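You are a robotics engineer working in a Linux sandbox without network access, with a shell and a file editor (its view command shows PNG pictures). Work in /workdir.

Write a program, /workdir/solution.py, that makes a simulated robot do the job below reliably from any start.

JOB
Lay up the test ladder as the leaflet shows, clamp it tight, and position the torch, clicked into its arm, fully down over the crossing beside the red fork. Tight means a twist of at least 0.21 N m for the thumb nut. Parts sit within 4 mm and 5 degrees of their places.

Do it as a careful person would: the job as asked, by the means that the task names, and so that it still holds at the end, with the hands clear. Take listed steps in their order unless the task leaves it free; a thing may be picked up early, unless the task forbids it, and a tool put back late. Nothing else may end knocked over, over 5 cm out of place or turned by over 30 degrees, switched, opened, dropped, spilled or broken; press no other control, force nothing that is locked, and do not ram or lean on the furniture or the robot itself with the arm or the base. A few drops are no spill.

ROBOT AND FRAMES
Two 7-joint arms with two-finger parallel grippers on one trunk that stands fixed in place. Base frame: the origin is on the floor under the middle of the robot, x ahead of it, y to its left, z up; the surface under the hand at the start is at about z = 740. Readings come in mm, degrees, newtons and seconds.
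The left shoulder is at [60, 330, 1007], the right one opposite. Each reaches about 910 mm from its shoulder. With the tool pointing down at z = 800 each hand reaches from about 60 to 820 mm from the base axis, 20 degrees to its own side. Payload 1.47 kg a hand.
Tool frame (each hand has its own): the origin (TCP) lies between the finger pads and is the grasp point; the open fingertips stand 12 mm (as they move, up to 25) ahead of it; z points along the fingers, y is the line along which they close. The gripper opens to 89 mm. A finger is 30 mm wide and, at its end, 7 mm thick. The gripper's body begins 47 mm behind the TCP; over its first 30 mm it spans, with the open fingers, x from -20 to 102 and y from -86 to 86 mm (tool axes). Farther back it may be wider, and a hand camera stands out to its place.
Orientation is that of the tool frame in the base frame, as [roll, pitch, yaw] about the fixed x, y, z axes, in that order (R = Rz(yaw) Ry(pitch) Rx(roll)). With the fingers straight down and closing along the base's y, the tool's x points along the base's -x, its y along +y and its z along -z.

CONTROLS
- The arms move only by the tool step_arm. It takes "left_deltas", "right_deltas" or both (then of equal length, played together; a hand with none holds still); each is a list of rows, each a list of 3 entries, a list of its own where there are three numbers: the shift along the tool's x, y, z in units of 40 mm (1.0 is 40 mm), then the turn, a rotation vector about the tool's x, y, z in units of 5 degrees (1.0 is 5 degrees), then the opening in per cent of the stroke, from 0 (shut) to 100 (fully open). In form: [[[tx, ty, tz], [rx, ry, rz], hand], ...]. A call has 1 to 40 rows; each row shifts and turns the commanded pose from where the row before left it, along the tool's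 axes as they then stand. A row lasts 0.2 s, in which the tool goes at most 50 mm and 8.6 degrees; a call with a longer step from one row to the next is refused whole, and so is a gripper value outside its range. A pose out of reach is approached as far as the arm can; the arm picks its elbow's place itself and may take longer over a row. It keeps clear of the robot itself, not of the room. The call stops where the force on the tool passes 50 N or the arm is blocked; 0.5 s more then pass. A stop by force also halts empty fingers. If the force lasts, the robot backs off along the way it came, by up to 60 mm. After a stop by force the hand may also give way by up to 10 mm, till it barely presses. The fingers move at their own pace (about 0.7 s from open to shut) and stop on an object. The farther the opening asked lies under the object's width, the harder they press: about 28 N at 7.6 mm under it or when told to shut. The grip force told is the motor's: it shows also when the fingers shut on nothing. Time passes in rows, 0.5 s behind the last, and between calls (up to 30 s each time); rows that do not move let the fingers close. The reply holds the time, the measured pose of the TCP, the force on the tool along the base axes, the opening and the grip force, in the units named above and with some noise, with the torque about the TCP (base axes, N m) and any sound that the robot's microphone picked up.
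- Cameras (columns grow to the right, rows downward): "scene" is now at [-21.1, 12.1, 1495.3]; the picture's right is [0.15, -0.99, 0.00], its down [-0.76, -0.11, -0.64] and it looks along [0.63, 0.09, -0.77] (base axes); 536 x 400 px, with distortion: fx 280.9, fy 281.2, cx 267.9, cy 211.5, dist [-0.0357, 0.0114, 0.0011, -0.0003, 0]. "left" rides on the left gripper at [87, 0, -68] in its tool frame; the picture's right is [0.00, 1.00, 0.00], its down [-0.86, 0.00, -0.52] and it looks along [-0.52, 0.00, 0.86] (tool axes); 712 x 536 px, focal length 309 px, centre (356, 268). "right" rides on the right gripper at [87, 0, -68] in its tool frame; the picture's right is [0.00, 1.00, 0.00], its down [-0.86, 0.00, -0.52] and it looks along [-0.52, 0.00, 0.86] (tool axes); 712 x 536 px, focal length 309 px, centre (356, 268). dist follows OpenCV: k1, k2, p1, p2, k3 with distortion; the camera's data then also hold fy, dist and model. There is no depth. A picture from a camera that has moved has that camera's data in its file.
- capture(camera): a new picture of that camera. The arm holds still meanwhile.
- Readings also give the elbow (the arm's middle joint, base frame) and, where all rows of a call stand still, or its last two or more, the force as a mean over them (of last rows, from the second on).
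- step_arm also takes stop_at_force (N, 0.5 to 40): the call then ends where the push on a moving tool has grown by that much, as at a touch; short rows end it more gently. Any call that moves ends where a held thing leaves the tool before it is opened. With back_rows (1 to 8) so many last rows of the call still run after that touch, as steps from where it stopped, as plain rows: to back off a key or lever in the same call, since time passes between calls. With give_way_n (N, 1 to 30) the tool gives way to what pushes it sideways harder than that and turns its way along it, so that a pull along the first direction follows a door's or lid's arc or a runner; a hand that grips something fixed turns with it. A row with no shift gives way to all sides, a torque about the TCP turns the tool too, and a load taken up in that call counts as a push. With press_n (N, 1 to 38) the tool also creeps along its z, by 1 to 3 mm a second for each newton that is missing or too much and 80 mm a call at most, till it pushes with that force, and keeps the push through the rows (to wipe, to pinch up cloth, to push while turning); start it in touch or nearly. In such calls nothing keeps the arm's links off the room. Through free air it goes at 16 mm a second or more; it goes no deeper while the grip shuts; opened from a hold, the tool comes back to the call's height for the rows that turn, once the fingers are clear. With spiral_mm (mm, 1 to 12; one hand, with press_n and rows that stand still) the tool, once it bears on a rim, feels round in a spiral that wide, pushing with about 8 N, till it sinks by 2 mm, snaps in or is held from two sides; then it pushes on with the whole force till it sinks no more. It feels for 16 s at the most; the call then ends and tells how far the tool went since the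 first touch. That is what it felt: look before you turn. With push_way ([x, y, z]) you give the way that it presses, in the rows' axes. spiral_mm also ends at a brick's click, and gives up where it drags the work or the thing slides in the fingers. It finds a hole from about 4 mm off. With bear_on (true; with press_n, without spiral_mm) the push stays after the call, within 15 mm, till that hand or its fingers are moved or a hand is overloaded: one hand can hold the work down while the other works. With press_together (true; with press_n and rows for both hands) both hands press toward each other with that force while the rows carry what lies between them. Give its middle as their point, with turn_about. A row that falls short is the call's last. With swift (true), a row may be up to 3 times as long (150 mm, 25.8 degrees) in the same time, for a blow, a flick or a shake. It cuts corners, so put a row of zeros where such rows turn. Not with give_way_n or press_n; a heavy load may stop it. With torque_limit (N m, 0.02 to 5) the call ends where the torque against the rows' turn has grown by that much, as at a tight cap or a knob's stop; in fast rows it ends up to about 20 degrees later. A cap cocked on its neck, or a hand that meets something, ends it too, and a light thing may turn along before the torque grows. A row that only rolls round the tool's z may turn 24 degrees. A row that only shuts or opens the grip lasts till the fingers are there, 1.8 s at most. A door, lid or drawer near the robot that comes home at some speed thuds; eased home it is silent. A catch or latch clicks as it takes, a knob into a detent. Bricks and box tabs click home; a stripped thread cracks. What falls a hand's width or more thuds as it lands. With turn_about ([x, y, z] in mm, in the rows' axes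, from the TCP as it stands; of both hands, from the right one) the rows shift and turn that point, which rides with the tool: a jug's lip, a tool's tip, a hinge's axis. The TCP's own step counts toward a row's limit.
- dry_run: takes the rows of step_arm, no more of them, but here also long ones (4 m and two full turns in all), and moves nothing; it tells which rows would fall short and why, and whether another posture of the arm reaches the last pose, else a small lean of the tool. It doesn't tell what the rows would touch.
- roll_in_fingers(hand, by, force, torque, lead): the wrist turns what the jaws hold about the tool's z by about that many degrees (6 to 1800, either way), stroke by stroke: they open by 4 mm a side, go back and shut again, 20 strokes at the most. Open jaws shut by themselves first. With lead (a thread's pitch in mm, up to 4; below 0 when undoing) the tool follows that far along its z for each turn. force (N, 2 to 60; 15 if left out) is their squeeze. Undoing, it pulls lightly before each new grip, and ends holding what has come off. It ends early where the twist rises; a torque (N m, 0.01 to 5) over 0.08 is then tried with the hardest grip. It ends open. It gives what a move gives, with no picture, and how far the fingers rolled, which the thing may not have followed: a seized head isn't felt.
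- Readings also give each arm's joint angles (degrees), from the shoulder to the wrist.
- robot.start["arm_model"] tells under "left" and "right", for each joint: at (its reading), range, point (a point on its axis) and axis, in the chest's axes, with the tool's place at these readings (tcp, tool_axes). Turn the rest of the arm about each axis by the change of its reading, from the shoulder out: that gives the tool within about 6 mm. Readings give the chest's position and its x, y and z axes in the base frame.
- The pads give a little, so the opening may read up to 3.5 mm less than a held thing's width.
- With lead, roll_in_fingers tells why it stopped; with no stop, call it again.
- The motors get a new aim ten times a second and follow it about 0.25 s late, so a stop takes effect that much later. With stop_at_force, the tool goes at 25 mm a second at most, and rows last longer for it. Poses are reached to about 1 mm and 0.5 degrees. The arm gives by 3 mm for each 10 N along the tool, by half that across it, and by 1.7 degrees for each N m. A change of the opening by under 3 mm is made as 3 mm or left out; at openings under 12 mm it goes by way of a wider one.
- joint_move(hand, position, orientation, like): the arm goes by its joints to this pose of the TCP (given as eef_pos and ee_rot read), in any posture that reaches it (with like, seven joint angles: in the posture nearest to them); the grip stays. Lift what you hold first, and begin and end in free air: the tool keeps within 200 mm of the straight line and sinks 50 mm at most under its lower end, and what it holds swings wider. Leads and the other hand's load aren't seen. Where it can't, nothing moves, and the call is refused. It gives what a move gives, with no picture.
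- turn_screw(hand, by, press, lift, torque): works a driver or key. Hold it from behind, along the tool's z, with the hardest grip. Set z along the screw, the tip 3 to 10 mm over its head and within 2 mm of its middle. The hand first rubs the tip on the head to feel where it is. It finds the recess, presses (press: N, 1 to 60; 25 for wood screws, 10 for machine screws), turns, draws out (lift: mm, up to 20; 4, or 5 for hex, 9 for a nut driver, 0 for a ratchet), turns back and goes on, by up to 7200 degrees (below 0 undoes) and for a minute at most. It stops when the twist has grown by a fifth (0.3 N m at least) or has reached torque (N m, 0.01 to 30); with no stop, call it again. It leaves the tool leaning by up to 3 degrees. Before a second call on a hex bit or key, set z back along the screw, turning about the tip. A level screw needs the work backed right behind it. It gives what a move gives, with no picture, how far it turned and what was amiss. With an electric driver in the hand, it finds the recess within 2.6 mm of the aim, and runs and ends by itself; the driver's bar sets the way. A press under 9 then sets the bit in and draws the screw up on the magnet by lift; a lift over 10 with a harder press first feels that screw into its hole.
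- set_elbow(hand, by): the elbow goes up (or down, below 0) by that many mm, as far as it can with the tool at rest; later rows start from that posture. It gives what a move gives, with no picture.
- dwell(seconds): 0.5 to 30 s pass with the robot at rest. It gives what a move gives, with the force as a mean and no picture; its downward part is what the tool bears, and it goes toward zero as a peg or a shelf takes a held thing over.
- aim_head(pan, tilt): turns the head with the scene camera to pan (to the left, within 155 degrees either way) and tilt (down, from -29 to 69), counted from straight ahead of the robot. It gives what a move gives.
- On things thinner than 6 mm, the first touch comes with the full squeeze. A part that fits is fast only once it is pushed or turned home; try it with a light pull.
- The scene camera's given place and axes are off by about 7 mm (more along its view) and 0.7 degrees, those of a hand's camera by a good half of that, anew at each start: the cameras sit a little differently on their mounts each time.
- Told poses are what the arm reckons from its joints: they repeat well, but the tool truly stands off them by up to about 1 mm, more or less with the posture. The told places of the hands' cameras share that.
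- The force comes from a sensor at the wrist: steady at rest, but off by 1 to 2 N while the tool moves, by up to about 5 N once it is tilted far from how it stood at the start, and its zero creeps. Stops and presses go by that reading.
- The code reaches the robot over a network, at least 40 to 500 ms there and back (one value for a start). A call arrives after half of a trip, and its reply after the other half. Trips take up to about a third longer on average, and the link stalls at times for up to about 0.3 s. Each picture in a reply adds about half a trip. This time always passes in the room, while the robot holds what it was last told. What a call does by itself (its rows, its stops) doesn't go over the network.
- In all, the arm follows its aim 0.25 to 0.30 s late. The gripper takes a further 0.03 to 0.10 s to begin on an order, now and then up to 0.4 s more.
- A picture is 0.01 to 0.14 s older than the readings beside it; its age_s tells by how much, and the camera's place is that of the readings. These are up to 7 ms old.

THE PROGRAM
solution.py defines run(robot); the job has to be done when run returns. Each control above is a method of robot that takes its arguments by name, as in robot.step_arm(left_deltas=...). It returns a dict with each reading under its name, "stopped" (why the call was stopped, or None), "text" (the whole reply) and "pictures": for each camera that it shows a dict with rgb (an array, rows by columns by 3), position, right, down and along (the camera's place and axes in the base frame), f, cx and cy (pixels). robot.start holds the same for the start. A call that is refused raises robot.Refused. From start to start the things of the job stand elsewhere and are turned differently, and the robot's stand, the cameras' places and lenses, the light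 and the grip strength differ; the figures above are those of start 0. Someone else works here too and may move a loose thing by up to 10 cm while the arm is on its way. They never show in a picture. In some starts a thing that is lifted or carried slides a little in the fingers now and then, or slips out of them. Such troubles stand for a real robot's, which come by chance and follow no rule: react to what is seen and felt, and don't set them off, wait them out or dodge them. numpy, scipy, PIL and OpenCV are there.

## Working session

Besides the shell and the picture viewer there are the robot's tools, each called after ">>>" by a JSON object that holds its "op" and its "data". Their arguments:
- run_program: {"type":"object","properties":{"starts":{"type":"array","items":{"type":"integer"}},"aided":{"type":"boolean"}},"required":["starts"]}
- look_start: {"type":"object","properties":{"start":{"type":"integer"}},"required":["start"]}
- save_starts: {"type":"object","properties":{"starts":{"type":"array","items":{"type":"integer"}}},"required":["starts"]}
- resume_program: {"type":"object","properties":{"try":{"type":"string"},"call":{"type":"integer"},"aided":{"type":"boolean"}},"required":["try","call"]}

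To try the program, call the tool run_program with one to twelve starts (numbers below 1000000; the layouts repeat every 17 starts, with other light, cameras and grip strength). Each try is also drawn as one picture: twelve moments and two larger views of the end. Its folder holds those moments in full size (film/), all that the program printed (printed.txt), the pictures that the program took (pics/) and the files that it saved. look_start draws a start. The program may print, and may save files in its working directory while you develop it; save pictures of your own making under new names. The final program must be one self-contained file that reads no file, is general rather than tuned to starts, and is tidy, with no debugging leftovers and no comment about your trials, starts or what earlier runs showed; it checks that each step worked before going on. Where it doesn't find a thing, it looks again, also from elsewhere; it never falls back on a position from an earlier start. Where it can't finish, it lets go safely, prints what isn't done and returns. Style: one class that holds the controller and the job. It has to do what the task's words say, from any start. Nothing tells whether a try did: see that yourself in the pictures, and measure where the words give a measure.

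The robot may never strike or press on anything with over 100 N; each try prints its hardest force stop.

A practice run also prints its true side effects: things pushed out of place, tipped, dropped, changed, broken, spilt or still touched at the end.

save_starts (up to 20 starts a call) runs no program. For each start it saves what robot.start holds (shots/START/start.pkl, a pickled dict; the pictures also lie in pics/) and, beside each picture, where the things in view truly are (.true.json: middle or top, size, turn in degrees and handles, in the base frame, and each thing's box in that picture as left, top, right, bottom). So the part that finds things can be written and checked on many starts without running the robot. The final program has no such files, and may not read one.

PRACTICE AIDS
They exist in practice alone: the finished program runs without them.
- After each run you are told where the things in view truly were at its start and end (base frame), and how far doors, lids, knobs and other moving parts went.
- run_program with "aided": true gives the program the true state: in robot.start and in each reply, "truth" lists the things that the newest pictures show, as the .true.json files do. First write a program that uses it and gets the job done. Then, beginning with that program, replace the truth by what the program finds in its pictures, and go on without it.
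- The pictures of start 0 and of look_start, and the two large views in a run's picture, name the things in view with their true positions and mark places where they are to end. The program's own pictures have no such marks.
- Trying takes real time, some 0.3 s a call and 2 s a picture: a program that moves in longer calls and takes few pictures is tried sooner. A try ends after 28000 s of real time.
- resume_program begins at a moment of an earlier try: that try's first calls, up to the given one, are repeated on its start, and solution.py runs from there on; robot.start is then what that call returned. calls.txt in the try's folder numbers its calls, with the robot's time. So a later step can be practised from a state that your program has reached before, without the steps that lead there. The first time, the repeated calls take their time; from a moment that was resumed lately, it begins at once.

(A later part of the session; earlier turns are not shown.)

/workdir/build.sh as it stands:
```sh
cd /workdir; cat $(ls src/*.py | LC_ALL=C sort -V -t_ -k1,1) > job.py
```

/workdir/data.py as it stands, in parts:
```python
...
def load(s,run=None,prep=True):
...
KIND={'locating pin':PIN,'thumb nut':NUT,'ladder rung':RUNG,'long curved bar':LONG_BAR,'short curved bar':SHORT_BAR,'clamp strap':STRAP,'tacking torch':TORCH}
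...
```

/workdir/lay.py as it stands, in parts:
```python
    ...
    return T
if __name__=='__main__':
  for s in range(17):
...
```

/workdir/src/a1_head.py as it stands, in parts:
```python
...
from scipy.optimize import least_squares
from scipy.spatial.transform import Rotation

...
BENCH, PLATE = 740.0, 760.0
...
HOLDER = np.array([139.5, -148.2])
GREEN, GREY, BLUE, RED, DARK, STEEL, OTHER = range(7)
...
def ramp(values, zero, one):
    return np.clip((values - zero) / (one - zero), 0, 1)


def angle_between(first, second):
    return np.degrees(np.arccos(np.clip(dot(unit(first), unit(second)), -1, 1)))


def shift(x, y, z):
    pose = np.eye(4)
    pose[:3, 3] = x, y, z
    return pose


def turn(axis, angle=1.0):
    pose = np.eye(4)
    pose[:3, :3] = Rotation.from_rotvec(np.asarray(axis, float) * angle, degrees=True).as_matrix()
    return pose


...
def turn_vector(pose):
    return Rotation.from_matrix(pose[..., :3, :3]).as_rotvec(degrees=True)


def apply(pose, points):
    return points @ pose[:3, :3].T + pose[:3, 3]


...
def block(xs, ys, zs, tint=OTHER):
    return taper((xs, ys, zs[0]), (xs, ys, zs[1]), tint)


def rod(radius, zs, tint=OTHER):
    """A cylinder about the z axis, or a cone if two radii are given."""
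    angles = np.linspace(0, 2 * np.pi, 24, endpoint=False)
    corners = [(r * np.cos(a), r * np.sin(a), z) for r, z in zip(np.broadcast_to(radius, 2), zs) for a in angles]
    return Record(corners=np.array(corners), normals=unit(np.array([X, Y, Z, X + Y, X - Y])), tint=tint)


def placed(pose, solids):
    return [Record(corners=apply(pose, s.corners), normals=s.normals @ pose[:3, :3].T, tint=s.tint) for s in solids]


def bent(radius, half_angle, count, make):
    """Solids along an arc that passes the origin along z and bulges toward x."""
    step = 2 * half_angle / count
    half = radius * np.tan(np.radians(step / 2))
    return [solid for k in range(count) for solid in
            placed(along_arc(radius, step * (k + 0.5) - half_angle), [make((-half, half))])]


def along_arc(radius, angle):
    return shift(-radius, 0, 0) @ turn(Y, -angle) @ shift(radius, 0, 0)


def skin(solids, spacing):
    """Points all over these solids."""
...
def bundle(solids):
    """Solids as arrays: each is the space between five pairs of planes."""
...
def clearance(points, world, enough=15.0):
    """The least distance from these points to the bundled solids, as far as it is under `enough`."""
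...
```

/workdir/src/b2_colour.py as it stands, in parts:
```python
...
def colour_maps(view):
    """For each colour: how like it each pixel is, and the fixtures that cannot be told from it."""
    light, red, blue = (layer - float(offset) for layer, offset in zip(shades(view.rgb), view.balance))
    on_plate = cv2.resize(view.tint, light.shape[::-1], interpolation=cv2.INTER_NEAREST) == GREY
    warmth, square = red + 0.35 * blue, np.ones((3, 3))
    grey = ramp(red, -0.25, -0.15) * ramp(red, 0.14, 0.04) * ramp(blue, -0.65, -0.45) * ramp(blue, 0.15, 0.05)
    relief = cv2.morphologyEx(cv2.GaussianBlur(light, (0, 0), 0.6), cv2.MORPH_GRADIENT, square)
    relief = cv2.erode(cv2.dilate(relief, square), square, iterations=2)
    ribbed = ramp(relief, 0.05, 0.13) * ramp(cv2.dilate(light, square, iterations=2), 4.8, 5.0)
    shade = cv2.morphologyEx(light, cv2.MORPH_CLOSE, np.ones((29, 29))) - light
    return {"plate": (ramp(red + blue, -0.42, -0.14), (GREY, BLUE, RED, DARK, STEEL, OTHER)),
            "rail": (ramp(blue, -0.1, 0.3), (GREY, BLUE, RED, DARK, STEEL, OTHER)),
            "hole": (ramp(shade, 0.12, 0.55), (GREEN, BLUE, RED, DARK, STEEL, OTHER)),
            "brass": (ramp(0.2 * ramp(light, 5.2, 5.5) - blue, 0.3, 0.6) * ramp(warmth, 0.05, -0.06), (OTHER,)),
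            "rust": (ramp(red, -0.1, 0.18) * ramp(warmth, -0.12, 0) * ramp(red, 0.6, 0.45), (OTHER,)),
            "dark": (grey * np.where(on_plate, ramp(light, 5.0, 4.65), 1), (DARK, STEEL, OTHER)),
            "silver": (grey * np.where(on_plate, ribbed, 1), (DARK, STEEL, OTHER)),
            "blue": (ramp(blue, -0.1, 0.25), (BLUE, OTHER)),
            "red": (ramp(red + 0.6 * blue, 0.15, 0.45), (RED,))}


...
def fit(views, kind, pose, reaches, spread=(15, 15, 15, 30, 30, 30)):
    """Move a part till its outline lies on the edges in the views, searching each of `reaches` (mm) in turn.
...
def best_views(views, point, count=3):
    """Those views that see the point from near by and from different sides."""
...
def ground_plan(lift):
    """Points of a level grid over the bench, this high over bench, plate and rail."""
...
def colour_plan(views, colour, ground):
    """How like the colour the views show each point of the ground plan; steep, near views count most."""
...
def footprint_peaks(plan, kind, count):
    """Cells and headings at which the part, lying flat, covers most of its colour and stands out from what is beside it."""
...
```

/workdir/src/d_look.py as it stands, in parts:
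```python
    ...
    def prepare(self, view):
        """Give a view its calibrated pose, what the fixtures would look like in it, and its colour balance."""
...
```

View /workdir/v/m.png

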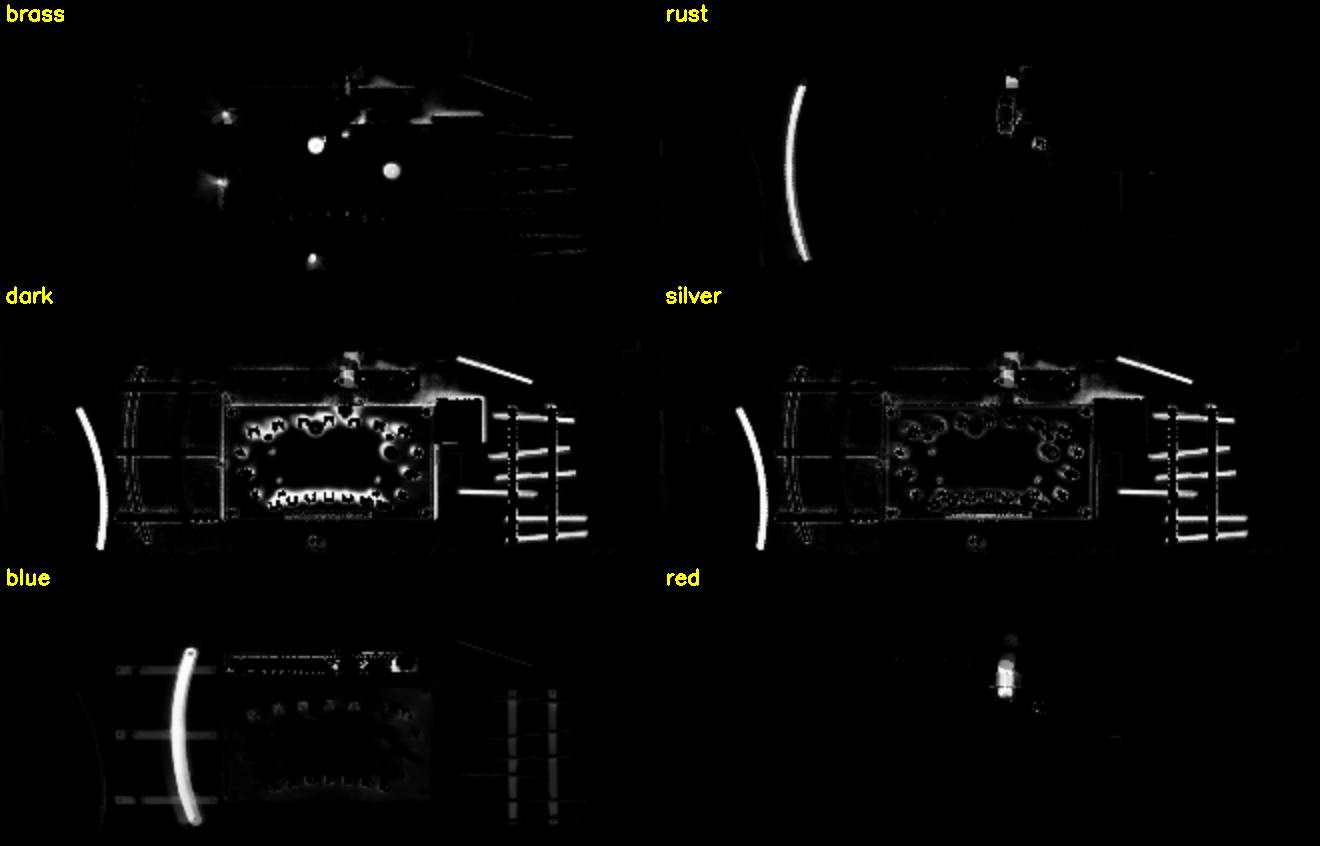

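```bash
cd /workdir; cat > src/a2_kinds.py <<'EOF'


# ---------------------------------------------------------------- the loose parts

LYING = turn(X, 90)


def make_kind(name, colour, solids, shown=None, grain=2.5, **traits):
    """A kind of part; its z axis runs along it, and `shown` are the solids that have its colour."""
    return Record(name=name, colour=colour, solids=solids, shown=shown or solids, points=skin(solids, 4), grain=grain, **traits)


def make_bar(name, colour, radius):
    return make_kind(name, colour, bent(radius, 20, 10, lambda zs: rod(7, zs)), grain=5, headings=range(0, 360, 3))


def tipped(angle, height, count):
    """Poses over the origin, with the axis this far from upright toward all sides."""
    return [shift(0, 0, height) @ turn(Z, 360 * k / count) @ turn(Y, angle) for k in range(count)]


PIN = make_kind("pin", "brass", [rod((4, 5), (-23, -20)), rod(5, (-20, -7)), rod(7, (-7, 15)), rod((7, 4), (15, 23))], grain=2,
                likely=tipped(0, 23, 1) + tipped(0, 7, 1) + tipped(90, 7, 8) + tipped(49, 18, 6) + tipped(180, 23, 1))
NUT = make_kind("nut", "brass", [rod(8.5, (-8.5, -3.5)), rod(14.2, (-3.5, 8.5))],
                likely=tipped(0, 8.5, 1) + tipped(180, 8.5, 1) + tipped(50, 13, 5) + tipped(90, 14, 6) + tipped(130, 13, 5))
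RUNG = make_kind("rung", "silver", [rod(4, (-77.5, 77.5))], grain=2, headings=range(0, 180, 3))
LONG_BAR, SHORT_BAR = make_bar("long bar", "rust", 500), make_bar("short bar", "dark", 410)
STRAP = make_kind("strap", "blue", bent(455, 21, 10, lambda zs: block((-11.5, 11.5), (-5, 5), zs)) + [
    solid for angle in (21, -21) for solid in placed(along_arc(455, angle) @ turn(X, 90), [rod(11.5, (-5, 5))])],
    grain=4, headings=range(0, 360, 3))
TORCH = make_kind("torch", "red", [rod(1, (-75.5, -65)), rod(10, (-65, 2)), rod(16.5, (2, 7)), rod(14.4, (7, 65)), rod(6.5, (65, 75.5))],
                  [rod(10, (-65, -24)), rod(14.4, (7, 65))], headings=range(0, 360, 10))
LEAFLET = make_kind("leaflet", "plate", placed(turn(Y, 30), [block((0, 60), (-210, 210), (0, 305))]),
                    placed(turn(Y, 30), [block((0, 1), (y, y + 140), (0, 90)) for y in (-210, -70, 70)]), grain=6)
STOCK = ((TORCH, 1), (STRAP, 1), (LONG_BAR, 1), (SHORT_BAR, 1), (RUNG, 7), (NUT, 2), (PIN, 4))
IN_HOLDER = shift(*HOLDER, 837.5)
EOF
python3 - <<'EOF'
s=open('src/b2_colour.py').read()
s=s.replace('''"red": (ramp(red + 0.6 * blue, 0.15, 0.45), (RED,))}''','''"red": (ramp(warmth, -0.05, 0.15), (RED,))}''')
s=s.replace('''"blue": (ramp(blue, -0.1, 0.25)''','''"blue": (ramp(blue, -0.03, 0.25)''')
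s+='''

def blob_peaks(plan, count):
    smooth = cv2.GaussianBlur(plan, (0, 0), 1.5) - 0.8 * cv2.GaussianBlur(plan, (0, 0), 6)
    peaks = np.argwhere((smooth == cv2.dilate(smooth, np.ones((7, 7)))) & (smooth > 0.07))
    return [tuple(cell) for cell in sorted(peaks, key=lambda cell: -smooth[tuple(cell)])[:count]]


def overlap(first, second):
    """The share of the first part that lies where the second is."""
    gaps = cKDTree(apply(second.pose, second.kind.points)).query(apply(first.pose, first.kind.points[::3]), distance_upper_bound=5)[0]
    return np.mean(gaps < 5)
'''
open('src/b2_colour.py','w').write(s)
s=open('src/a1_head.py').read()
s=s.replace("from scipy.spatial.transform","from scipy.spatial import cKDTree\nfrom scipy.spatial.transform")
open('src/a1_head.py','w').write(s)
EOF
cat > src/f_find.py <<'EOF'

    # ------------------------------------------------------------ finding the parts

    def find_leaflet(self, views):
        guess, self.leaflet = self.leaflet, []
        near = best_views([self.prepare(view) for view in views], np.array([240, 230, 750]), 2)
        near += best_views(views, np.array([240, -70, 750]), 2)
        pose, score = max((fit(near, LEAFLET, shift(x, y, BENCH), (25, 25, 12, 6, 3), (80, 80, 0.5, 0.1, 0.1, 15))
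                           for x, y in product((225, 255, 285), (50, 90, 130))), key=lambda found: found[1])
        self.leaflet = placed(pose, LEAFLET.solids) if score > 0.25 else guess
        for view in views:
            self.prepare(view)
        return pose, score

    def measure(self, views, guesses):
        """The part that fits the views best, starting from guesses of its kind and pose."""
        views, ground = best_views(views, guesses[0][1][:3, 3], 4), bundle(self.fixtures)
        if len(views) < 2:
            return Record(kind=guesses[0][0], pose=guesses[0][1], score=0.0)

        def tried(kind, pose, reaches, count):
            pose, score = fit(views[:count], kind, pose, reaches)
            room = clearance(apply(pose, kind.points), ground, 6)
            return Record(kind=kind, pose=pose, score=score - 0.05 * max(0, -room - 1.5) - 0.012 * max(0, room - 1.5))

        rough = sorted((tried(kind, pose, (10, 7, 4), 3) for kind, pose in guesses), key=lambda part: -part.score)
        return max((tried(part.kind, part.pose, (4, 2.5, 1.5, 1.5), 4) for part in rough[:4]), key=lambda part: part.score)

    def detect(self, views, wanted, lift=8):
        """Add to the known parts up to so many of each kind from these views."""
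        ground, found = ground_plan(lift), []
        for kind, count in wanted:
            if kind.colour != "brass":
                peaks = footprint_peaks(colour_plan(views, kind.colour, ground), kind, 2 * count + 10 * (kind is RUNG) + 1)
                poses = [shift(*ground[cell]) @ turn(Z, heading) @ LYING for cell, heading in peaks]
                found += [self.measure(views, [(kind, pose)]) for pose in poses + [IN_HOLDER] * (kind is TORCH)]
        if any(kind.colour == "brass" for kind, _ in wanted):
            for cell in blob_peaks(colour_plan(views, "brass", ground), 12):
                place = shift(*ground[cell] - lift * Z)
                found.append(self.measure(views, [(kind, place @ pose) for kind in (PIN, NUT) for pose in kind.likely]))
        self.found = found
        for kind, count in wanted:
            for part in sorted(found, key=lambda part: -part.score):
                if part.kind is kind and count and part.score > 0.45 and all(overlap(part, other) < 0.4 for other in self.parts):
                    self.parts.append(part)
                    count -= 1
EOF
sh build.sh
cat > t7.py <<'EOF'
from data import *
def centre(p):
    q=p.kind.points; return apply(p.pose,(q.min(0)+q.max(0))/2)
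def report(J,T,verbose=False):
    used=set(); out=[]; worst=0; lows={}
    for t in T:
        if t['name'] not in KIND: continue
        k=KIND[t['name']]; C=[(np.linalg.norm(centre(p)-t['c']),i) for i,p in enumerate(J.parts) if p.kind is k]
        d,i=min(C) if C else (999,-1)
        if d>10: out.append(f"MISS {k.name} {t['c'].round()} t{t['tilt']}"); continue
        p=J.parts[i]; used.add(i); worst=max(worst,d); lows[k.name]=min(lows.get(k.name,1),round(p.score,2))
        if k in (PIN,NUT,TORCH): tilt=angle_between(p.pose[:3,2],Z); e=abs(tilt-t['tilt'])
        elif k is RUNG: tilt=abs(90-angle_between(p.pose[:3,2],Z)); e=abs(tilt-t['tilt']%180)
        else: tilt=angle_between(p.pose[:3,1],Z); tilt=min(tilt,180-tilt); e=abs(tilt-t['tilt']%180)
        if d>2.2 or e>4 or p.score<0.6: out.append(f"{k.name} {t['c'].round()} t{t['tilt']} err {(centre(p)-t['c']).round(1)} tilt {tilt:.0f} sc {p.score:.2f}")
    out+=[f"FALSE {p.kind.name} {centre(p).round()} {p.score:.2f}" for i,p in enumerate(J.parts) if i not in used]
    rej=[p for p in J.found if all(overlap(p,o)<.4 for o in J.parts)]
    b=max(rej,key=lambda p:p.score)
    print('   worst',round(worst,1),'lows',*[f'{k}:{v}' for k,v in lows.items()],'| best rejected',b.kind.name,centre(b).round(),round(b.score,2))
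    for o in out: print('     ',o)
if __name__=='__main__':
  for s in map(int,sys.argv[1:]):
    J,V,T=load(s,prep=False); t=time.time(); pose,sc=J.find_leaflet(V); t1=time.time()
    J.detect(V,STOCK); print(s,'leaflet',pose[:3,3],turn_vector(pose),round(sc,2),'t',round(t1-t),round(time.time()-t1)); report(J,T)
    pickle.dump(dict(leaflet=J.leaflet,parts=[(p.kind.name,p.pose,p.score) for p in J.parts]),open(f'ds/p{s}.pkl','wb'))
EOF
export OMP_NUM_THREADS=1 OPENBLAS_NUM_THREADS=1; python3 t7.py 0 14 > v/a.txt & python3 t7.py 15 16; wait; cat v/a.txt
```

```text
15 leaflet [255.1  57.4 740.7] [-0.  -0.   8.5] 0.54 t 4 10
   worst 2.0 lows pin:0.8 long bar:0.82 short bar:0.84 rung:0.84 strap:0.91 nut:0.63 torch:0.46 | best rejected rung [-132.   12.  759.] 0.72
      MISS pin [100. -64. 763.] t0
      nut [  -3. -124.  768.] t0 err [ 0.2 -0.1 -0.1] tilt 5 sc 0.63
      torch [140. -33. 774.] t90 err [-0.1  0.2  0.1] tilt 88 sc 0.46
16 leaflet [278.3  66.8 740.5] [0.  0.  3.1] 0.62 t 3 10
   worst 4.0 lows pin:0.85 long bar:0.89 short bar:0.84 rung:0.69 strap:0.88 nut:0.84 | best rejected nut [  91. -136.  809.] 0.28
      rung [-199. -435.  744.] t180 err [1.9 0.3 2.5] tilt 0 sc 0.79
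      rung [ -85. -334.  753.] t7 err [-0.2  0.2  4. ] tilt 6 sc 0.85
      MISS rung [  -5. -342.  754.] t7
      MISS nut [  14. -348.  754.] t57
      MISS torch [ 141. -150.  837.] t0
      FALSE rung [ -73. -372.  750.] 0.56
0 leaflet [237.7  64.  740.6] [-0.  -0.  -4.3] 0.45 t 4 11
   worst 6.0 lows pin:0.74 long bar:0.87 rung:0.8 strap:0.9 nut:0.68 | best rejected rung [  -7. -375.  749.] 0.42
      MISS short bar [ -4. 328. 759.] t0
      MISS rung [-124. -423.  756.] t0
      MISS rung [  -8. -398.  756.] t0
      nut [124. -13. 767.] t5 err [-1.1  0.2  5.9] tilt 174 sc 0.68
      FALSE short bar [ 10. 327. 760.] 0.82
      FALSE rung [-122. -444.  756.] 0.88
      FALSE rung [-132.   12.  759.] 0.73
14 leaflet [246.  110.9 740.9] [ 0.  -0.   6.6] 0.46 t 3 9
   worst 7.5 lows pin:0.78 long bar:0.83 short bar:0.78 rung:0.84 strap:0.84 nut:0.66 | best rejected pin [ 112. -228.  757.] 0.18
      pin [-163.   90.  763.] t0 err [-0.9  1.3  1.5] tilt 2 sc 0.88
      short bar [-54. 324. 759.] t0 err [-7.4  0.4  1.2] tilt 1 sc 0.78
      MISS rung [ 197. -320.  744.] t0
      strap [ -4. 266. 757.] t0 err [0.3 2.4 0.4] tilt 1 sc 0.84
      nut [ 33. -41. 768.] t0 err [0.3 1.8 6.3] tilt 170 sc 0.82
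      nut [ 75. 247. 748.] t180 err [-0.2  1.1  1.9] tilt 172 sc 0.66
      MISS torch [ 141. -151.  837.] t0
```

```bash
cd /workdir; ls; ls src; wc -l src/*; cat build.sh; cat src/a1_head.py
```

```text
__pycache__
build.sh
cal1.py
cal2.py
cal8.pkl
data.py
dev.py
ds
g2.py
geo.py
job.py
lay.py
lib0.py
lib1.py
mont.py
pics
prep.py
runs
shots
sol_survey.py
solution.py
src
start0
t1.py
t2.py
t3.py
t4.py
t5.py
t6.py
t7.py
tr.py
v
views8.pkl
a1_head.py
a2_kinds.py
b1_view.py
b2_colour.py
c_move.py
d_look.py
e_survey.py
f_find.py
  257 src/a1_head.py
   36 src/a2_kinds.py
  141 src/b1_view.py
  136 src/b2_colour.py
  218 src/c_move.py
  136 src/d_look.py
   13 src/e_survey.py
   46 src/f_find.py
  983 total
cd /workdir; cat $(ls src/*.py | LC_ALL=C sort -V -t_ -k1,1) > job.py
"""Lay up the test ladder in its jig, clamp it, and set the torch over the marked crossing.

Lengths are in mm, angles in degrees, poses are 4x4 matrices. Unless a name says otherwise they
are in the jig frame: its origin lies under the middle of the two outer pin holes, x points from
the inner forks to the outer ones, and z is the height over the floor.

The hand cameras are first calibrated on the jig. Parts are found by colour and measured by fitting
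their outlines to several pictures; grasps and paths are chosen against a solid model of the bench.
"""
from itertools import product
from types import SimpleNamespace as Record

import cv2
import numpy as np
from scipy.optimize import least_squares
from scipy.spatial import cKDTree
from scipy.spatial.transform import Rotation

X, Y, Z = np.eye(3)
HANDS = ("left", "right")
STROKE = 88.9
CAMERA = np.array([87.0, 0.0, -68.0])
BENCH, PLATE = 740.0, 760.0
BENCH_X, BENCH_Y = (-209.0, 430.0), (-700.0, 690.0)
FENCE = 800.0
ARC_CENTRE = -471.2
FORK_ANGLES = (16.5, 11.0, 5.5, 0.0, -5.5, -11.0, -16.5)
RED_FORK = -11.0
MAST = np.array([60.0, -260.0])
HOLDER = np.array([139.5, -148.2])
GREEN, GREY, BLUE, RED, DARK, STEEL, OTHER = range(7)
USUAL_SHADES = {GREEN: (4.8, -0.28, -0.2), GREY: (5.13, -0.13, -0.11)}
CELL = 4.0
NEIGHBOURS = np.array([[(0, 0), (6, 0), (-6, 0), (0, 6), (0, -6)]])


# ---------------------------------------------------------------- poses and solids

def unit(vectors):
    return vectors / np.maximum(np.linalg.norm(vectors, axis=-1, keepdims=True), 1e-9)


def dot(first, second):
    return np.sum(first * second, axis=-1)


def ramp(values, zero, one):
    return np.clip((values - zero) / (one - zero), 0, 1)


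def angle_between(first, second):
    return np.degrees(np.arccos(np.clip(dot(unit(first), unit(second)), -1, 1)))


def shift(x, y, z):
    pose = np.eye(4)
    pose[:3, 3] = x, y, z
    return pose


def turn(axis, angle=1.0):
    pose = np.eye(4)
    pose[:3, :3] = Rotation.from_rotvec(np.asarray(axis, float) * angle, degrees=True).as_matrix()
    return pose


def swing(first, second):
    """The smallest turn that takes one direction to another."""
    across = np.cross(first, second)
    if np.linalg.norm(across) < 1e-6:
        across = np.cross(first, [0.6, 0.64, 0.48])
    return turn(unit(across), angle_between(first, second))


def turn_vector(pose):
    return Rotation.from_matrix(pose[..., :3, :3]).as_rotvec(degrees=True)


def apply(pose, points):
    return points @ pose[:3, :3].T + pose[:3, 3]


def on_arc(angle, radius, height):
    """The frame at this place on the jig's arcs, with x pointing outward."""
    return shift(ARC_CENTRE, 0, height) @ turn(Z, angle) @ shift(radius, 0, 0)


def taper(first, second, tint=OTHER):
    """The solid between two level rectangles, each given as (xs, ys, z)."""
    corners = [(x, y, z) for xs, ys, z in (first, second) for x in xs for y in ys]
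    normals = unit(np.array([X, Y, Z, Y + Z, Y - Z]))
    return Record(corners=np.array(corners, float), normals=normals, tint=tint)


def block(xs, ys, zs, tint=OTHER):
    return taper((xs, ys, zs[0]), (xs, ys, zs[1]), tint)


def rod(radius, zs, tint=OTHER):
    """A cylinder about the z axis, or a cone if two radii are given."""
    angles = np.linspace(0, 2 * np.pi, 24, endpoint=False)
    corners = [(r * np.cos(a), r * np.sin(a), z) for r, z in zip(np.broadcast_to(radius, 2), zs) for a in angles]
    return Record(corners=np.array(corners), normals=unit(np.array([X, Y, Z, X + Y, X - Y])), tint=tint)


def placed(pose, solids):
    return [Record(corners=apply(pose, s.corners), normals=s.normals @ pose[:3, :3].T, tint=s.tint) for s in solids]


def bent(radius, half_angle, count, make):
    """Solids along an arc that passes the origin along z and bulges toward x."""
    step = 2 * half_angle / count
    half = radius * np.tan(np.radians(step / 2))
    return [solid for k in range(count) for solid in
            placed(along_arc(radius, step * (k + 0.5) - half_angle), [make((-half, half))])]


def along_arc(radius, angle):
    return shift(-radius, 0, 0) @ turn(Y, -angle) @ shift(radius, 0, 0)


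def skin(solids, spacing):
    """Points all over these solids."""
    points = []
    for solid in solids:
        if len(solid.corners) == 8:
            grid = solid.corners.reshape(2, 2, 2, 3)
        else:
            grid = solid.corners.reshape(2, -1, 3)[:, ::3]
        for axis in range(3 if grid.ndim == 4 else 1):
            first, last = np.take(grid, 0, axis), np.take(grid, 1, axis)
            count = int(np.ceil(np.linalg.norm(last - first, axis=-1).max() / spacing)) + 1
            grid = np.linspace(first, last, count, axis=axis)
        outer = np.ones(grid.shape[:-1], bool)
        if grid.ndim == 4:
            outer[1:-1, 1:-1, 1:-1] = False
        points.append(grid[outer])
    return np.concatenate(points)


def bundle(solids):
    """Solids as arrays: each is the space between five pairs of planes."""
    spans = [solid.corners @ solid.normals.T for solid in solids]
    return Record(normals=np.array([solid.normals for solid in solids]),
                  near=np.array([span.min(0) for span in spans]), far=np.array([span.max(0) for span in spans]),
                  low=np.array([solid.corners.min(0) for solid in solids]),
                  high=np.array([solid.corners.max(0) for solid in solids]))


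def clearance(points, world, enough=15.0):
    """The least distance from these points to the bundled solids, as far as it is under `enough`."""
    close = np.flatnonzero(np.all((world.low < points.max(0) + enough) & (world.high > points.min(0) - enough), 1))
    if not len(close):
        return enough
    points = points[points[:, 2] < world.high[close, 2].max() + enough]
    pairs = np.ones((len(points), len(close)), bool)
    for axis in range(3):
        pairs &= points[:, axis, None] > world.low[close, axis] - enough
        pairs &= points[:, axis, None] < world.high[close, axis] + enough
    point, solid = np.nonzero(pairs)
    solid = close[solid]
    along = np.einsum("ij,ikj->ik", points[point], world.normals[solid])
    return np.maximum(along - world.far[solid], world.near[solid] - along).max(1).min(initial=enough)


def hit_depths(origin, rays, normals, near, far):
    """How far along each ray the solid between these planes begins; infinite for a miss."""
    rates = normals @ rays.T
    rates[np.abs(rates) < 1e-9] = 1e-9
    first, second = (near - normals @ origin)[:, None] / rates, (far - normals @ origin)[:, None] / rates
    enter, leave = np.minimum(first, second).max(0), np.maximum(first, second).min(0)
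    return np.where((enter < leave) & (enter > 0), enter, np.inf)


# ---------------------------------------------------------------- what things look like

def fingertip(gap):
    """How far the fingertips stand ahead of the TCP."""
    return np.sqrt(55.0 ** 2 - (gap / 2 - 9) ** 2) - 29.6


def finger_solids(gap):
    tip, inner = fingertip(gap), gap / 2
    return [solid for side in (0, 180) for solid in placed(turn(Z, side), [
        block((-15, 15), (inner, inner + 7), (tip - 7.5, tip)),
        block((-15, 15), (inner, inner + 13.7), (tip - 41, tip - 7.5))])]


def linkage_solids(gap):
    tip, inner = fingertip(gap), gap / 2
    knee_y, knee_z = 56 + 0.39 * gap, tip - 61 - 0.25 * gap
    return [solid for side in (0, 180) for solid in placed(turn(Z, side), [
        taper(((-15, 15), (inner + 2, inner + 17), tip - 40), ((-15, 15), (inner + 2, knee_y), knee_z)),
        taper(((-10, 10), (40, knee_y), knee_z), ((-10, 10), (40, 58), -92))])]


HAND_BODY = [taper(((-25, 25), (-58, 58), -44), ((-42, 42), (-54, 54), -150)),
             block((-43, 43), (-58, 58), (-190, -150)), block((-60, -30), (-22, 22), (-122, -78)),
             block((72, 118), (-21, 21), (-103, -58)), block((35, 80), (-9, 9), (-132, -82))]
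PLATE_SOLID = block((-139.3, 91), (-210, 210), (BENCH, PLATE), GREY)
RAIL_SOLID = block((120.5, 161), (-179.5, 205.3), (BENCH, 757.7), BLUE)
HOLES = [on_arc(angle, radius, PLATE) for angle in (13.75, -13.75) for radius in (485, 425)]
STUDS = [on_arc(angle, 455, 0) for angle in (21, -21)]


def fixture_solids():
    """Everything on the bench that stays where it is."""
    solids = [block(BENCH_X, BENCH_Y, (BENCH - 40, BENCH), GREEN), PLATE_SOLID, RAIL_SOLID,
              block((15, 105), (-310, -210), (BENCH, PLATE), GREY),
              block((-136, -122), (-88, 90), (BENCH, PLATE + 0.1), DARK)]
    for angle, (radius, flip) in product(FORK_ANGLES, ((522, 0), (388, 180))):
        tint = RED if (angle, radius) == (RED_FORK, 522) else DARK
        solids += placed(on_arc(angle, radius, PLATE) @ turn(Z, flip), [
            block((0, 12), (5, 10.5), (0, 26), tint), block((0, 12), (-10.5, -5), (0, 26), tint),
            block((12, 17.5), (-10.5, 10.5), (0, 26), tint)])
    for side in (1, -1):
        for radius in (513.2, 396.8):
            solids += placed(on_arc(13.75 * side, radius, PLATE), [block((-5.2, 5.2), (-7, 7), (0, 14), DARK)])
        for radius in (500, 410):
            solids += placed(on_arc(20.2 * side, radius, PLATE), [block((-8, 8), (0, 10 * side), (0, 14), DARK)])
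        for x in (77, -125):
            solids += placed(shift(x, 196 * side, PLATE), [rod(9, (0, 7), STEEL)])
    for stud in STUDS:
        solids += placed(stud, [rod(10, (PLATE, 782), DARK), rod(4, (782, 805), STEEL)])
    for y in (-15, -71):
        solids += placed(shift(140, y, 0), [rod(3, (758, 768), STEEL)])
    solids += placed(shift(*HOLDER, 0), [rod(17, (756, 840), DARK)])
    solids += [block((x - 8, x + 8), (224, 425), (BENCH, 752), DARK) for x in (-132.5, -2.5, 127.5)]
    solids += [block((-184, 86), (y - 8, y + 8), (BENCH, 752), DARK) for y in (-367.5, -447.5)]
    return solids + placed(shift(*MAST, 0), [rod(35, (PLATE, 766), DARK), rod(26, (766, 787), RED)])


def stand_solids(angle, slide):
    """The mast with its carriage and boom, swung clockwise by `angle`, the boom drawn out by `slide`."""
    solids = [block((-14, 14), (-14, 14), (787, 946), STEEL), block((-18, 18), (-18, 18), (820, 828), DARK),
              block((-17, 17), (-17, 17), (946, 951), DARK), block((-20, 20), (-53, 19), (868, 914), RED)]
    solids += placed(shift(0, -38, 0), [rod(11, (914, 950), DARK)])
    solids += placed(shift(-slide, -38, 0), [block((-86, 126), (-10, 10), (881, 901), STEEL),
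                                             block((126, 132), (-13, 13), (878, 904), DARK)])
    solids += placed(shift(-103 - slide, -38, 0), [rod(19, (879, 903), DARK)])
    return placed(shift(*MAST, 0) @ turn(Z, -angle), solids)


def leaflet_solids(pose, half_width=210):
    """The leaflet on its stand, from the middle of its lower edge."""
    return placed(pose @ turn(Y, 30), [block((0, 60), (-half_width, half_width), (-10, 305))])


def other_hand(hand):
    return HANDS[hand == "left"]


LOOKING_TURNS = [(turn(Z, toward) @ turn(Y, lean) @ turn(Z, yaw - toward) @ turn(Y, 180))[:3, :3]
                 for lean, toward in [(0, 0), *product((18, 36), range(0, 360, 45))] for yaw in range(0, 360, 20)]
SEARCH_PLACES = ((330, -330, 0), (560, -100, 35), (100, -560, -35))

SURVEY_PLACES = ((-150, 0), (-30, 400), (170, 330), (170, 80), (170, -170), (160, -370), (-90, -380))
```

```bash
cd /workdir; cat src/a2_kinds.py src/b1_view.py
```

```text
# ---------------------------------------------------------------- the loose parts

LYING = turn(X, 90)


def make_kind(name, colour, solids, shown=None, grain=2.5, **traits):
    """A kind of part; its z axis runs along it, and `shown` are the solids that have its colour."""
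    return Record(name=name, colour=colour, solids=solids, shown=shown or solids, points=skin(solids, 4), grain=grain, **traits)


def make_bar(name, colour, radius):
    return make_kind(name, colour, bent(radius, 20, 10, lambda zs: rod(7, zs)), grain=5, headings=range(0, 360, 3))


def tipped(angle, height, count):
    """Poses over the origin, with the axis this far from upright toward all sides."""
    return [shift(0, 0, height) @ turn(Z, 360 * k / count) @ turn(Y, angle) for k in range(count)]


PIN = make_kind("pin", "brass", [rod((4, 5), (-23, -20)), rod(5, (-20, -7)), rod(7, (-7, 15)), rod((7, 4), (15, 23))], grain=2,
                likely=tipped(0, 23, 1) + tipped(0, 7, 1) + tipped(90, 7, 8) + tipped(49, 18, 6) + tipped(180, 23, 1))
NUT = make_kind("nut", "brass", [rod(8.5, (-8.5, -3.5)), rod(14.2, (-3.5, 8.5))],
                likely=tipped(0, 8.5, 1) + tipped(180, 8.5, 1) + tipped(50, 13, 5) + tipped(90, 14, 6) + tipped(130, 13, 5))
RUNG = make_kind("rung", "silver", [rod(4, (-77.5, 77.5))], grain=2, headings=range(0, 180, 3))
LONG_BAR, SHORT_BAR = make_bar("long bar", "rust", 500), make_bar("short bar", "dark", 410)
STRAP = make_kind("strap", "blue", bent(455, 21, 10, lambda zs: block((-11.5, 11.5), (-5, 5), zs)) + [
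    solid for angle in (21, -21) for solid in placed(along_arc(455, angle) @ turn(X, 90), [rod(11.5, (-5, 5))])],
    grain=4, headings=range(0, 360, 3))
TORCH = make_kind("torch", "red", [rod(1, (-75.5, -65)), rod(10, (-65, 2)), rod(16.5, (2, 7)), rod(14.4, (7, 65)), rod(6.5, (65, 75.5))],
                  [rod(10, (-65, -24)), rod(14.4, (7, 65))], headings=range(0, 360, 10))
LEAFLET = make_kind("leaflet", "plate", placed(turn(Y, 30), [block((0, 60), (-210, 210), (0, 305))]),
                    placed(turn(Y, 30), [block((0, 1), (y, y + 140), (0, 90)) for y in (-210, -70, 70)]), grain=6)
STOCK = ((TORCH, 1), (STRAP, 1), (LONG_BAR, 1), (SHORT_BAR, 1), (RUNG, 7), (NUT, 2), (PIN, 4))
IN_HOLDER = shift(*HOLDER, 837.5)


# ---------------------------------------------------------------- pictures

def make_view(picture):
    told = np.eye(4)
    told[:3] = np.column_stack([picture[key] for key in ("right", "down", "along", "position")])
    rgb = np.asarray(picture["rgb"])
    lens = np.array([[picture["f"], 0, picture["cx"]], [0, picture.get("fy", picture["f"]), picture["cy"]], [0, 0, 1]])
    if picture.get("dist") is not None:
        rgb = cv2.undistort(rgb, lens, np.asarray(picture["dist"], float))
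    return Record(rgb=rgb, told=told, pose=told, focal=np.diag(lens)[:2], centre=lens[:2, 2] - 0.5, maps={})


def project(view, points):
    """Pixels and depths of points."""
    local = (points - view.pose[:3, 3]) @ view.pose[:3, :3]
    return local[..., :2] / np.maximum(local[..., 2:], 1.0) * view.focal + view.centre, local[..., 2]


def rays_through(view, pixels):
    """Rays of depth one."""
    flat = (pixels - view.centre) / view.focal
    return np.concatenate([flat, np.ones_like(flat[..., :1])], -1) @ view.pose[:3, :3].T


def at_height(view, pixels, height):
    rays = rays_through(view, pixels)
    return view.pose[:3, 3] + rays * ((height - view.pose[2, 3]) / np.minimum(rays[..., 2], -1e-3))[..., None]


def sample(image, pixels, outside=0, blend=True):
    """The image's values at a two-dimensional array of pixels."""
    return cv2.remap(image, np.clip(pixels, -9e3, 9e3).astype(np.float32), None,
                     cv2.INTER_LINEAR if blend else cv2.INTER_NEAREST, borderValue=[outside] * 4)


def render(view, solids):
    """Depth and tint of the solids in this view, at half its size."""
    height, width = view.rgb.shape[0] // 2, view.rgb.shape[1] // 2
    rays = rays_through(view, np.dstack(np.meshgrid(np.arange(width), np.arange(height))) * 2 + 0.5)
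    depth, tint = np.full((height, width), 5e3, np.float32), np.full((height, width), OTHER, np.uint8)
    world = bundle(solids)
    for k, solid in enumerate(solids):
        pixels, depths = project(view, solid.corners)
        left, top = np.clip(pixels.min(0) / 2 - 1, 0, (width, height)).astype(int)
        right, bottom = np.clip(pixels.max(0) / 2 + 2, 0, (width, height)).astype(int)
        if depths.min() < 1 < depths.max():
            left, top, right, bottom = 0, 0, width, height
        window = np.s_[top:bottom, left:right]
        if depths.max() > 1 and depth[window].size:
            hits = hit_depths(view.pose[:3, 3], rays[window].reshape(-1, 3), world.normals[k], world.near[k],
                              world.far[k]).reshape(depth[window].shape)
            tint[window][hits < depth[window]] = solid.tint
            depth[window] = np.minimum(depth[window], hits)
    return depth, tint


def shades(rgb):
    """Brightness, redness and blueness on a logarithmic scale; the last two are measured against green."""
    red, green, blue = cv2.split(np.log(rgb.astype(np.float32) + 6))
    return green, red - green, blue - green


def outline(view, solids, spacing):
    """Points on the silhouette of convex solids, and the silhouette's outward normals there."""
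    points, normals, hulls = [np.zeros((0, 3))], [np.zeros((0, 2))], []
    for solid in solids:
        pixels, depths = project(view, solid.corners)
        if depths.min() < 15:
            continue
        first = cv2.convexHull(pixels.astype(np.float32), returnPoints=False).ravel()
        second = np.roll(first, -1)
        sides = pixels[second] - pixels[first]
        lengths = np.maximum(np.linalg.norm(sides, axis=1), 1e-6)
        outward = sides[:, ::-1] * (1, -1) / lengths[:, None]
        ends = np.cumsum(lengths)
        marks = np.arange(spacing / 2, ends[-1], spacing)
        side = np.searchsorted(ends, marks)
        back = ((ends[side] - marks) / lengths[side])[:, None]
        points.append(solid.corners[second[side]] * (1 - back) + solid.corners[first[side]] * back)
        normals.append(outward[side])
        hulls.append((outward, dot(outward, pixels[first])))
    points, normals = np.concatenate(points), np.concatenate(normals)
    beyond = project(view, points)[0] + normals
    free = np.ones(len(points), bool)
    for outward, offsets in hulls:
        free &= (beyond @ outward.T - offsets).max(1) > 0.3
    return points[free], normals[free]


def find_edges(view, solids, likeness, reach, spacing=3.0):
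    """Where the picture shows the unhidden silhouette of the solids, within `reach` pixels of its place.

    `likeness` holds two maps: how like the thing's colour each pixel is, and where that tells nothing.
    """
    like, mute = likeness
    points, normals = outline(view, solids, spacing)
    pixels, depths = project(view, points)
    if len(points):
        probes = pixels[:, None] + normals[:, None] * np.array([-1.0, 3.0])[:, None]
        open_to_view = sample(view.depth, probes / 2 - 0.25, blend=False).min(1) > depths - 4
        open_to_view &= sample(mute, probes / 2 - 0.25, 1, blend=False)[:, 1] == 0
        points, normals, pixels = points[open_to_view], normals[open_to_view], pixels[open_to_view]
    if not len(points):
        return Record(points=points, normals=normals, pixels=pixels, offsets=np.zeros(0), strength=np.zeros(0))
    steps = np.arange(-reach - 4, reach + 5)
    profiles = sample(like, pixels[:, None] + normals[:, None] * steps[:, None]).astype(np.float32) / 255
    kernel = np.array([[0.5, 1, 1, 0, -1, -1, -0.5]], np.float32) / 2.5
    drops = cv2.filter2D(profiles, -1, kernel)[:, 3:-3]
    best = 1 + np.argmax(drops[:, 1:-1] * (1 - 0.35 * (steps[4:-4] / reach) ** 2), 1)
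    before, peak, after = (drops[np.arange(len(best)), best + k] for k in (-1, 0, 1))
    offsets = best - reach - 1 + np.clip((after - before) / np.maximum(4 * peak - 2 * before - 2 * after, 1e-3), -1, 1)
    return Record(points=points, normals=normals, pixels=pixels + normals * offsets[:, None], offsets=offsets,
                  strength=ramp(peak, 0.15, 0.6))


def match_jig(view):
    """The jig's rough pose in the base frame by the colours of plate, rail and bench, and how well they match."""
    cell = 6.0
    xs, ys = np.arange(-100, 1200, cell), np.arange(-1100, 1100, cell)
    pixels = project(view, np.dstack([*np.meshgrid(xs, ys, indexing="ij"), np.full((len(xs), len(ys)), PLATE)]))[0]
    light, red, blue = shades(cv2.blur(view.rgb, (3, 3)))
    layers = np.dstack([0.3 * light, -(red + blue), 0.6 * (blue - red)])
    seen = sample(np.ones_like(light), pixels)[..., None]
    plan = sample(layers - np.median(layers, (0, 1)), pixels) * seen
    grid = np.dstack(np.meshgrid(*[np.arange(-45, 46) * cell] * 2, indexing="ij"))
    best = (-1.0, None)
    for yaw in range(-45, 46, 3):
        x, y = np.moveaxis(grid @ turn(Z, yaw)[:2, :2], 2, 0)
        pattern = np.zeros((*x.shape, 3), np.float32)
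        pattern[:] = 0.0, 0.45, 0.05
        pattern[(x > -139) & (x < 91) & (abs(y) < 210)] = 0.12, 0.05, 0.0
        pattern[(x > 118) & (x < 160) & (y > -178) & (y < 202)] = -0.05, 0.15, 0.55
        known = (x > -185) & (x < 200) & (abs(y) < 235)
        pattern = (pattern - pattern[known].mean(0)) * known[..., None]
        scores = cv2.matchTemplate(plan, pattern, cv2.TM_CCORR) / np.sum(pattern ** 2)
        row, column = np.unravel_index(scores.argmax(), scores.shape)
        if scores.max() > best[0]:
            best = float(scores.max()), shift(xs[row + 45], ys[column + 45], 0) @ turn(Z, yaw)
    return best
```

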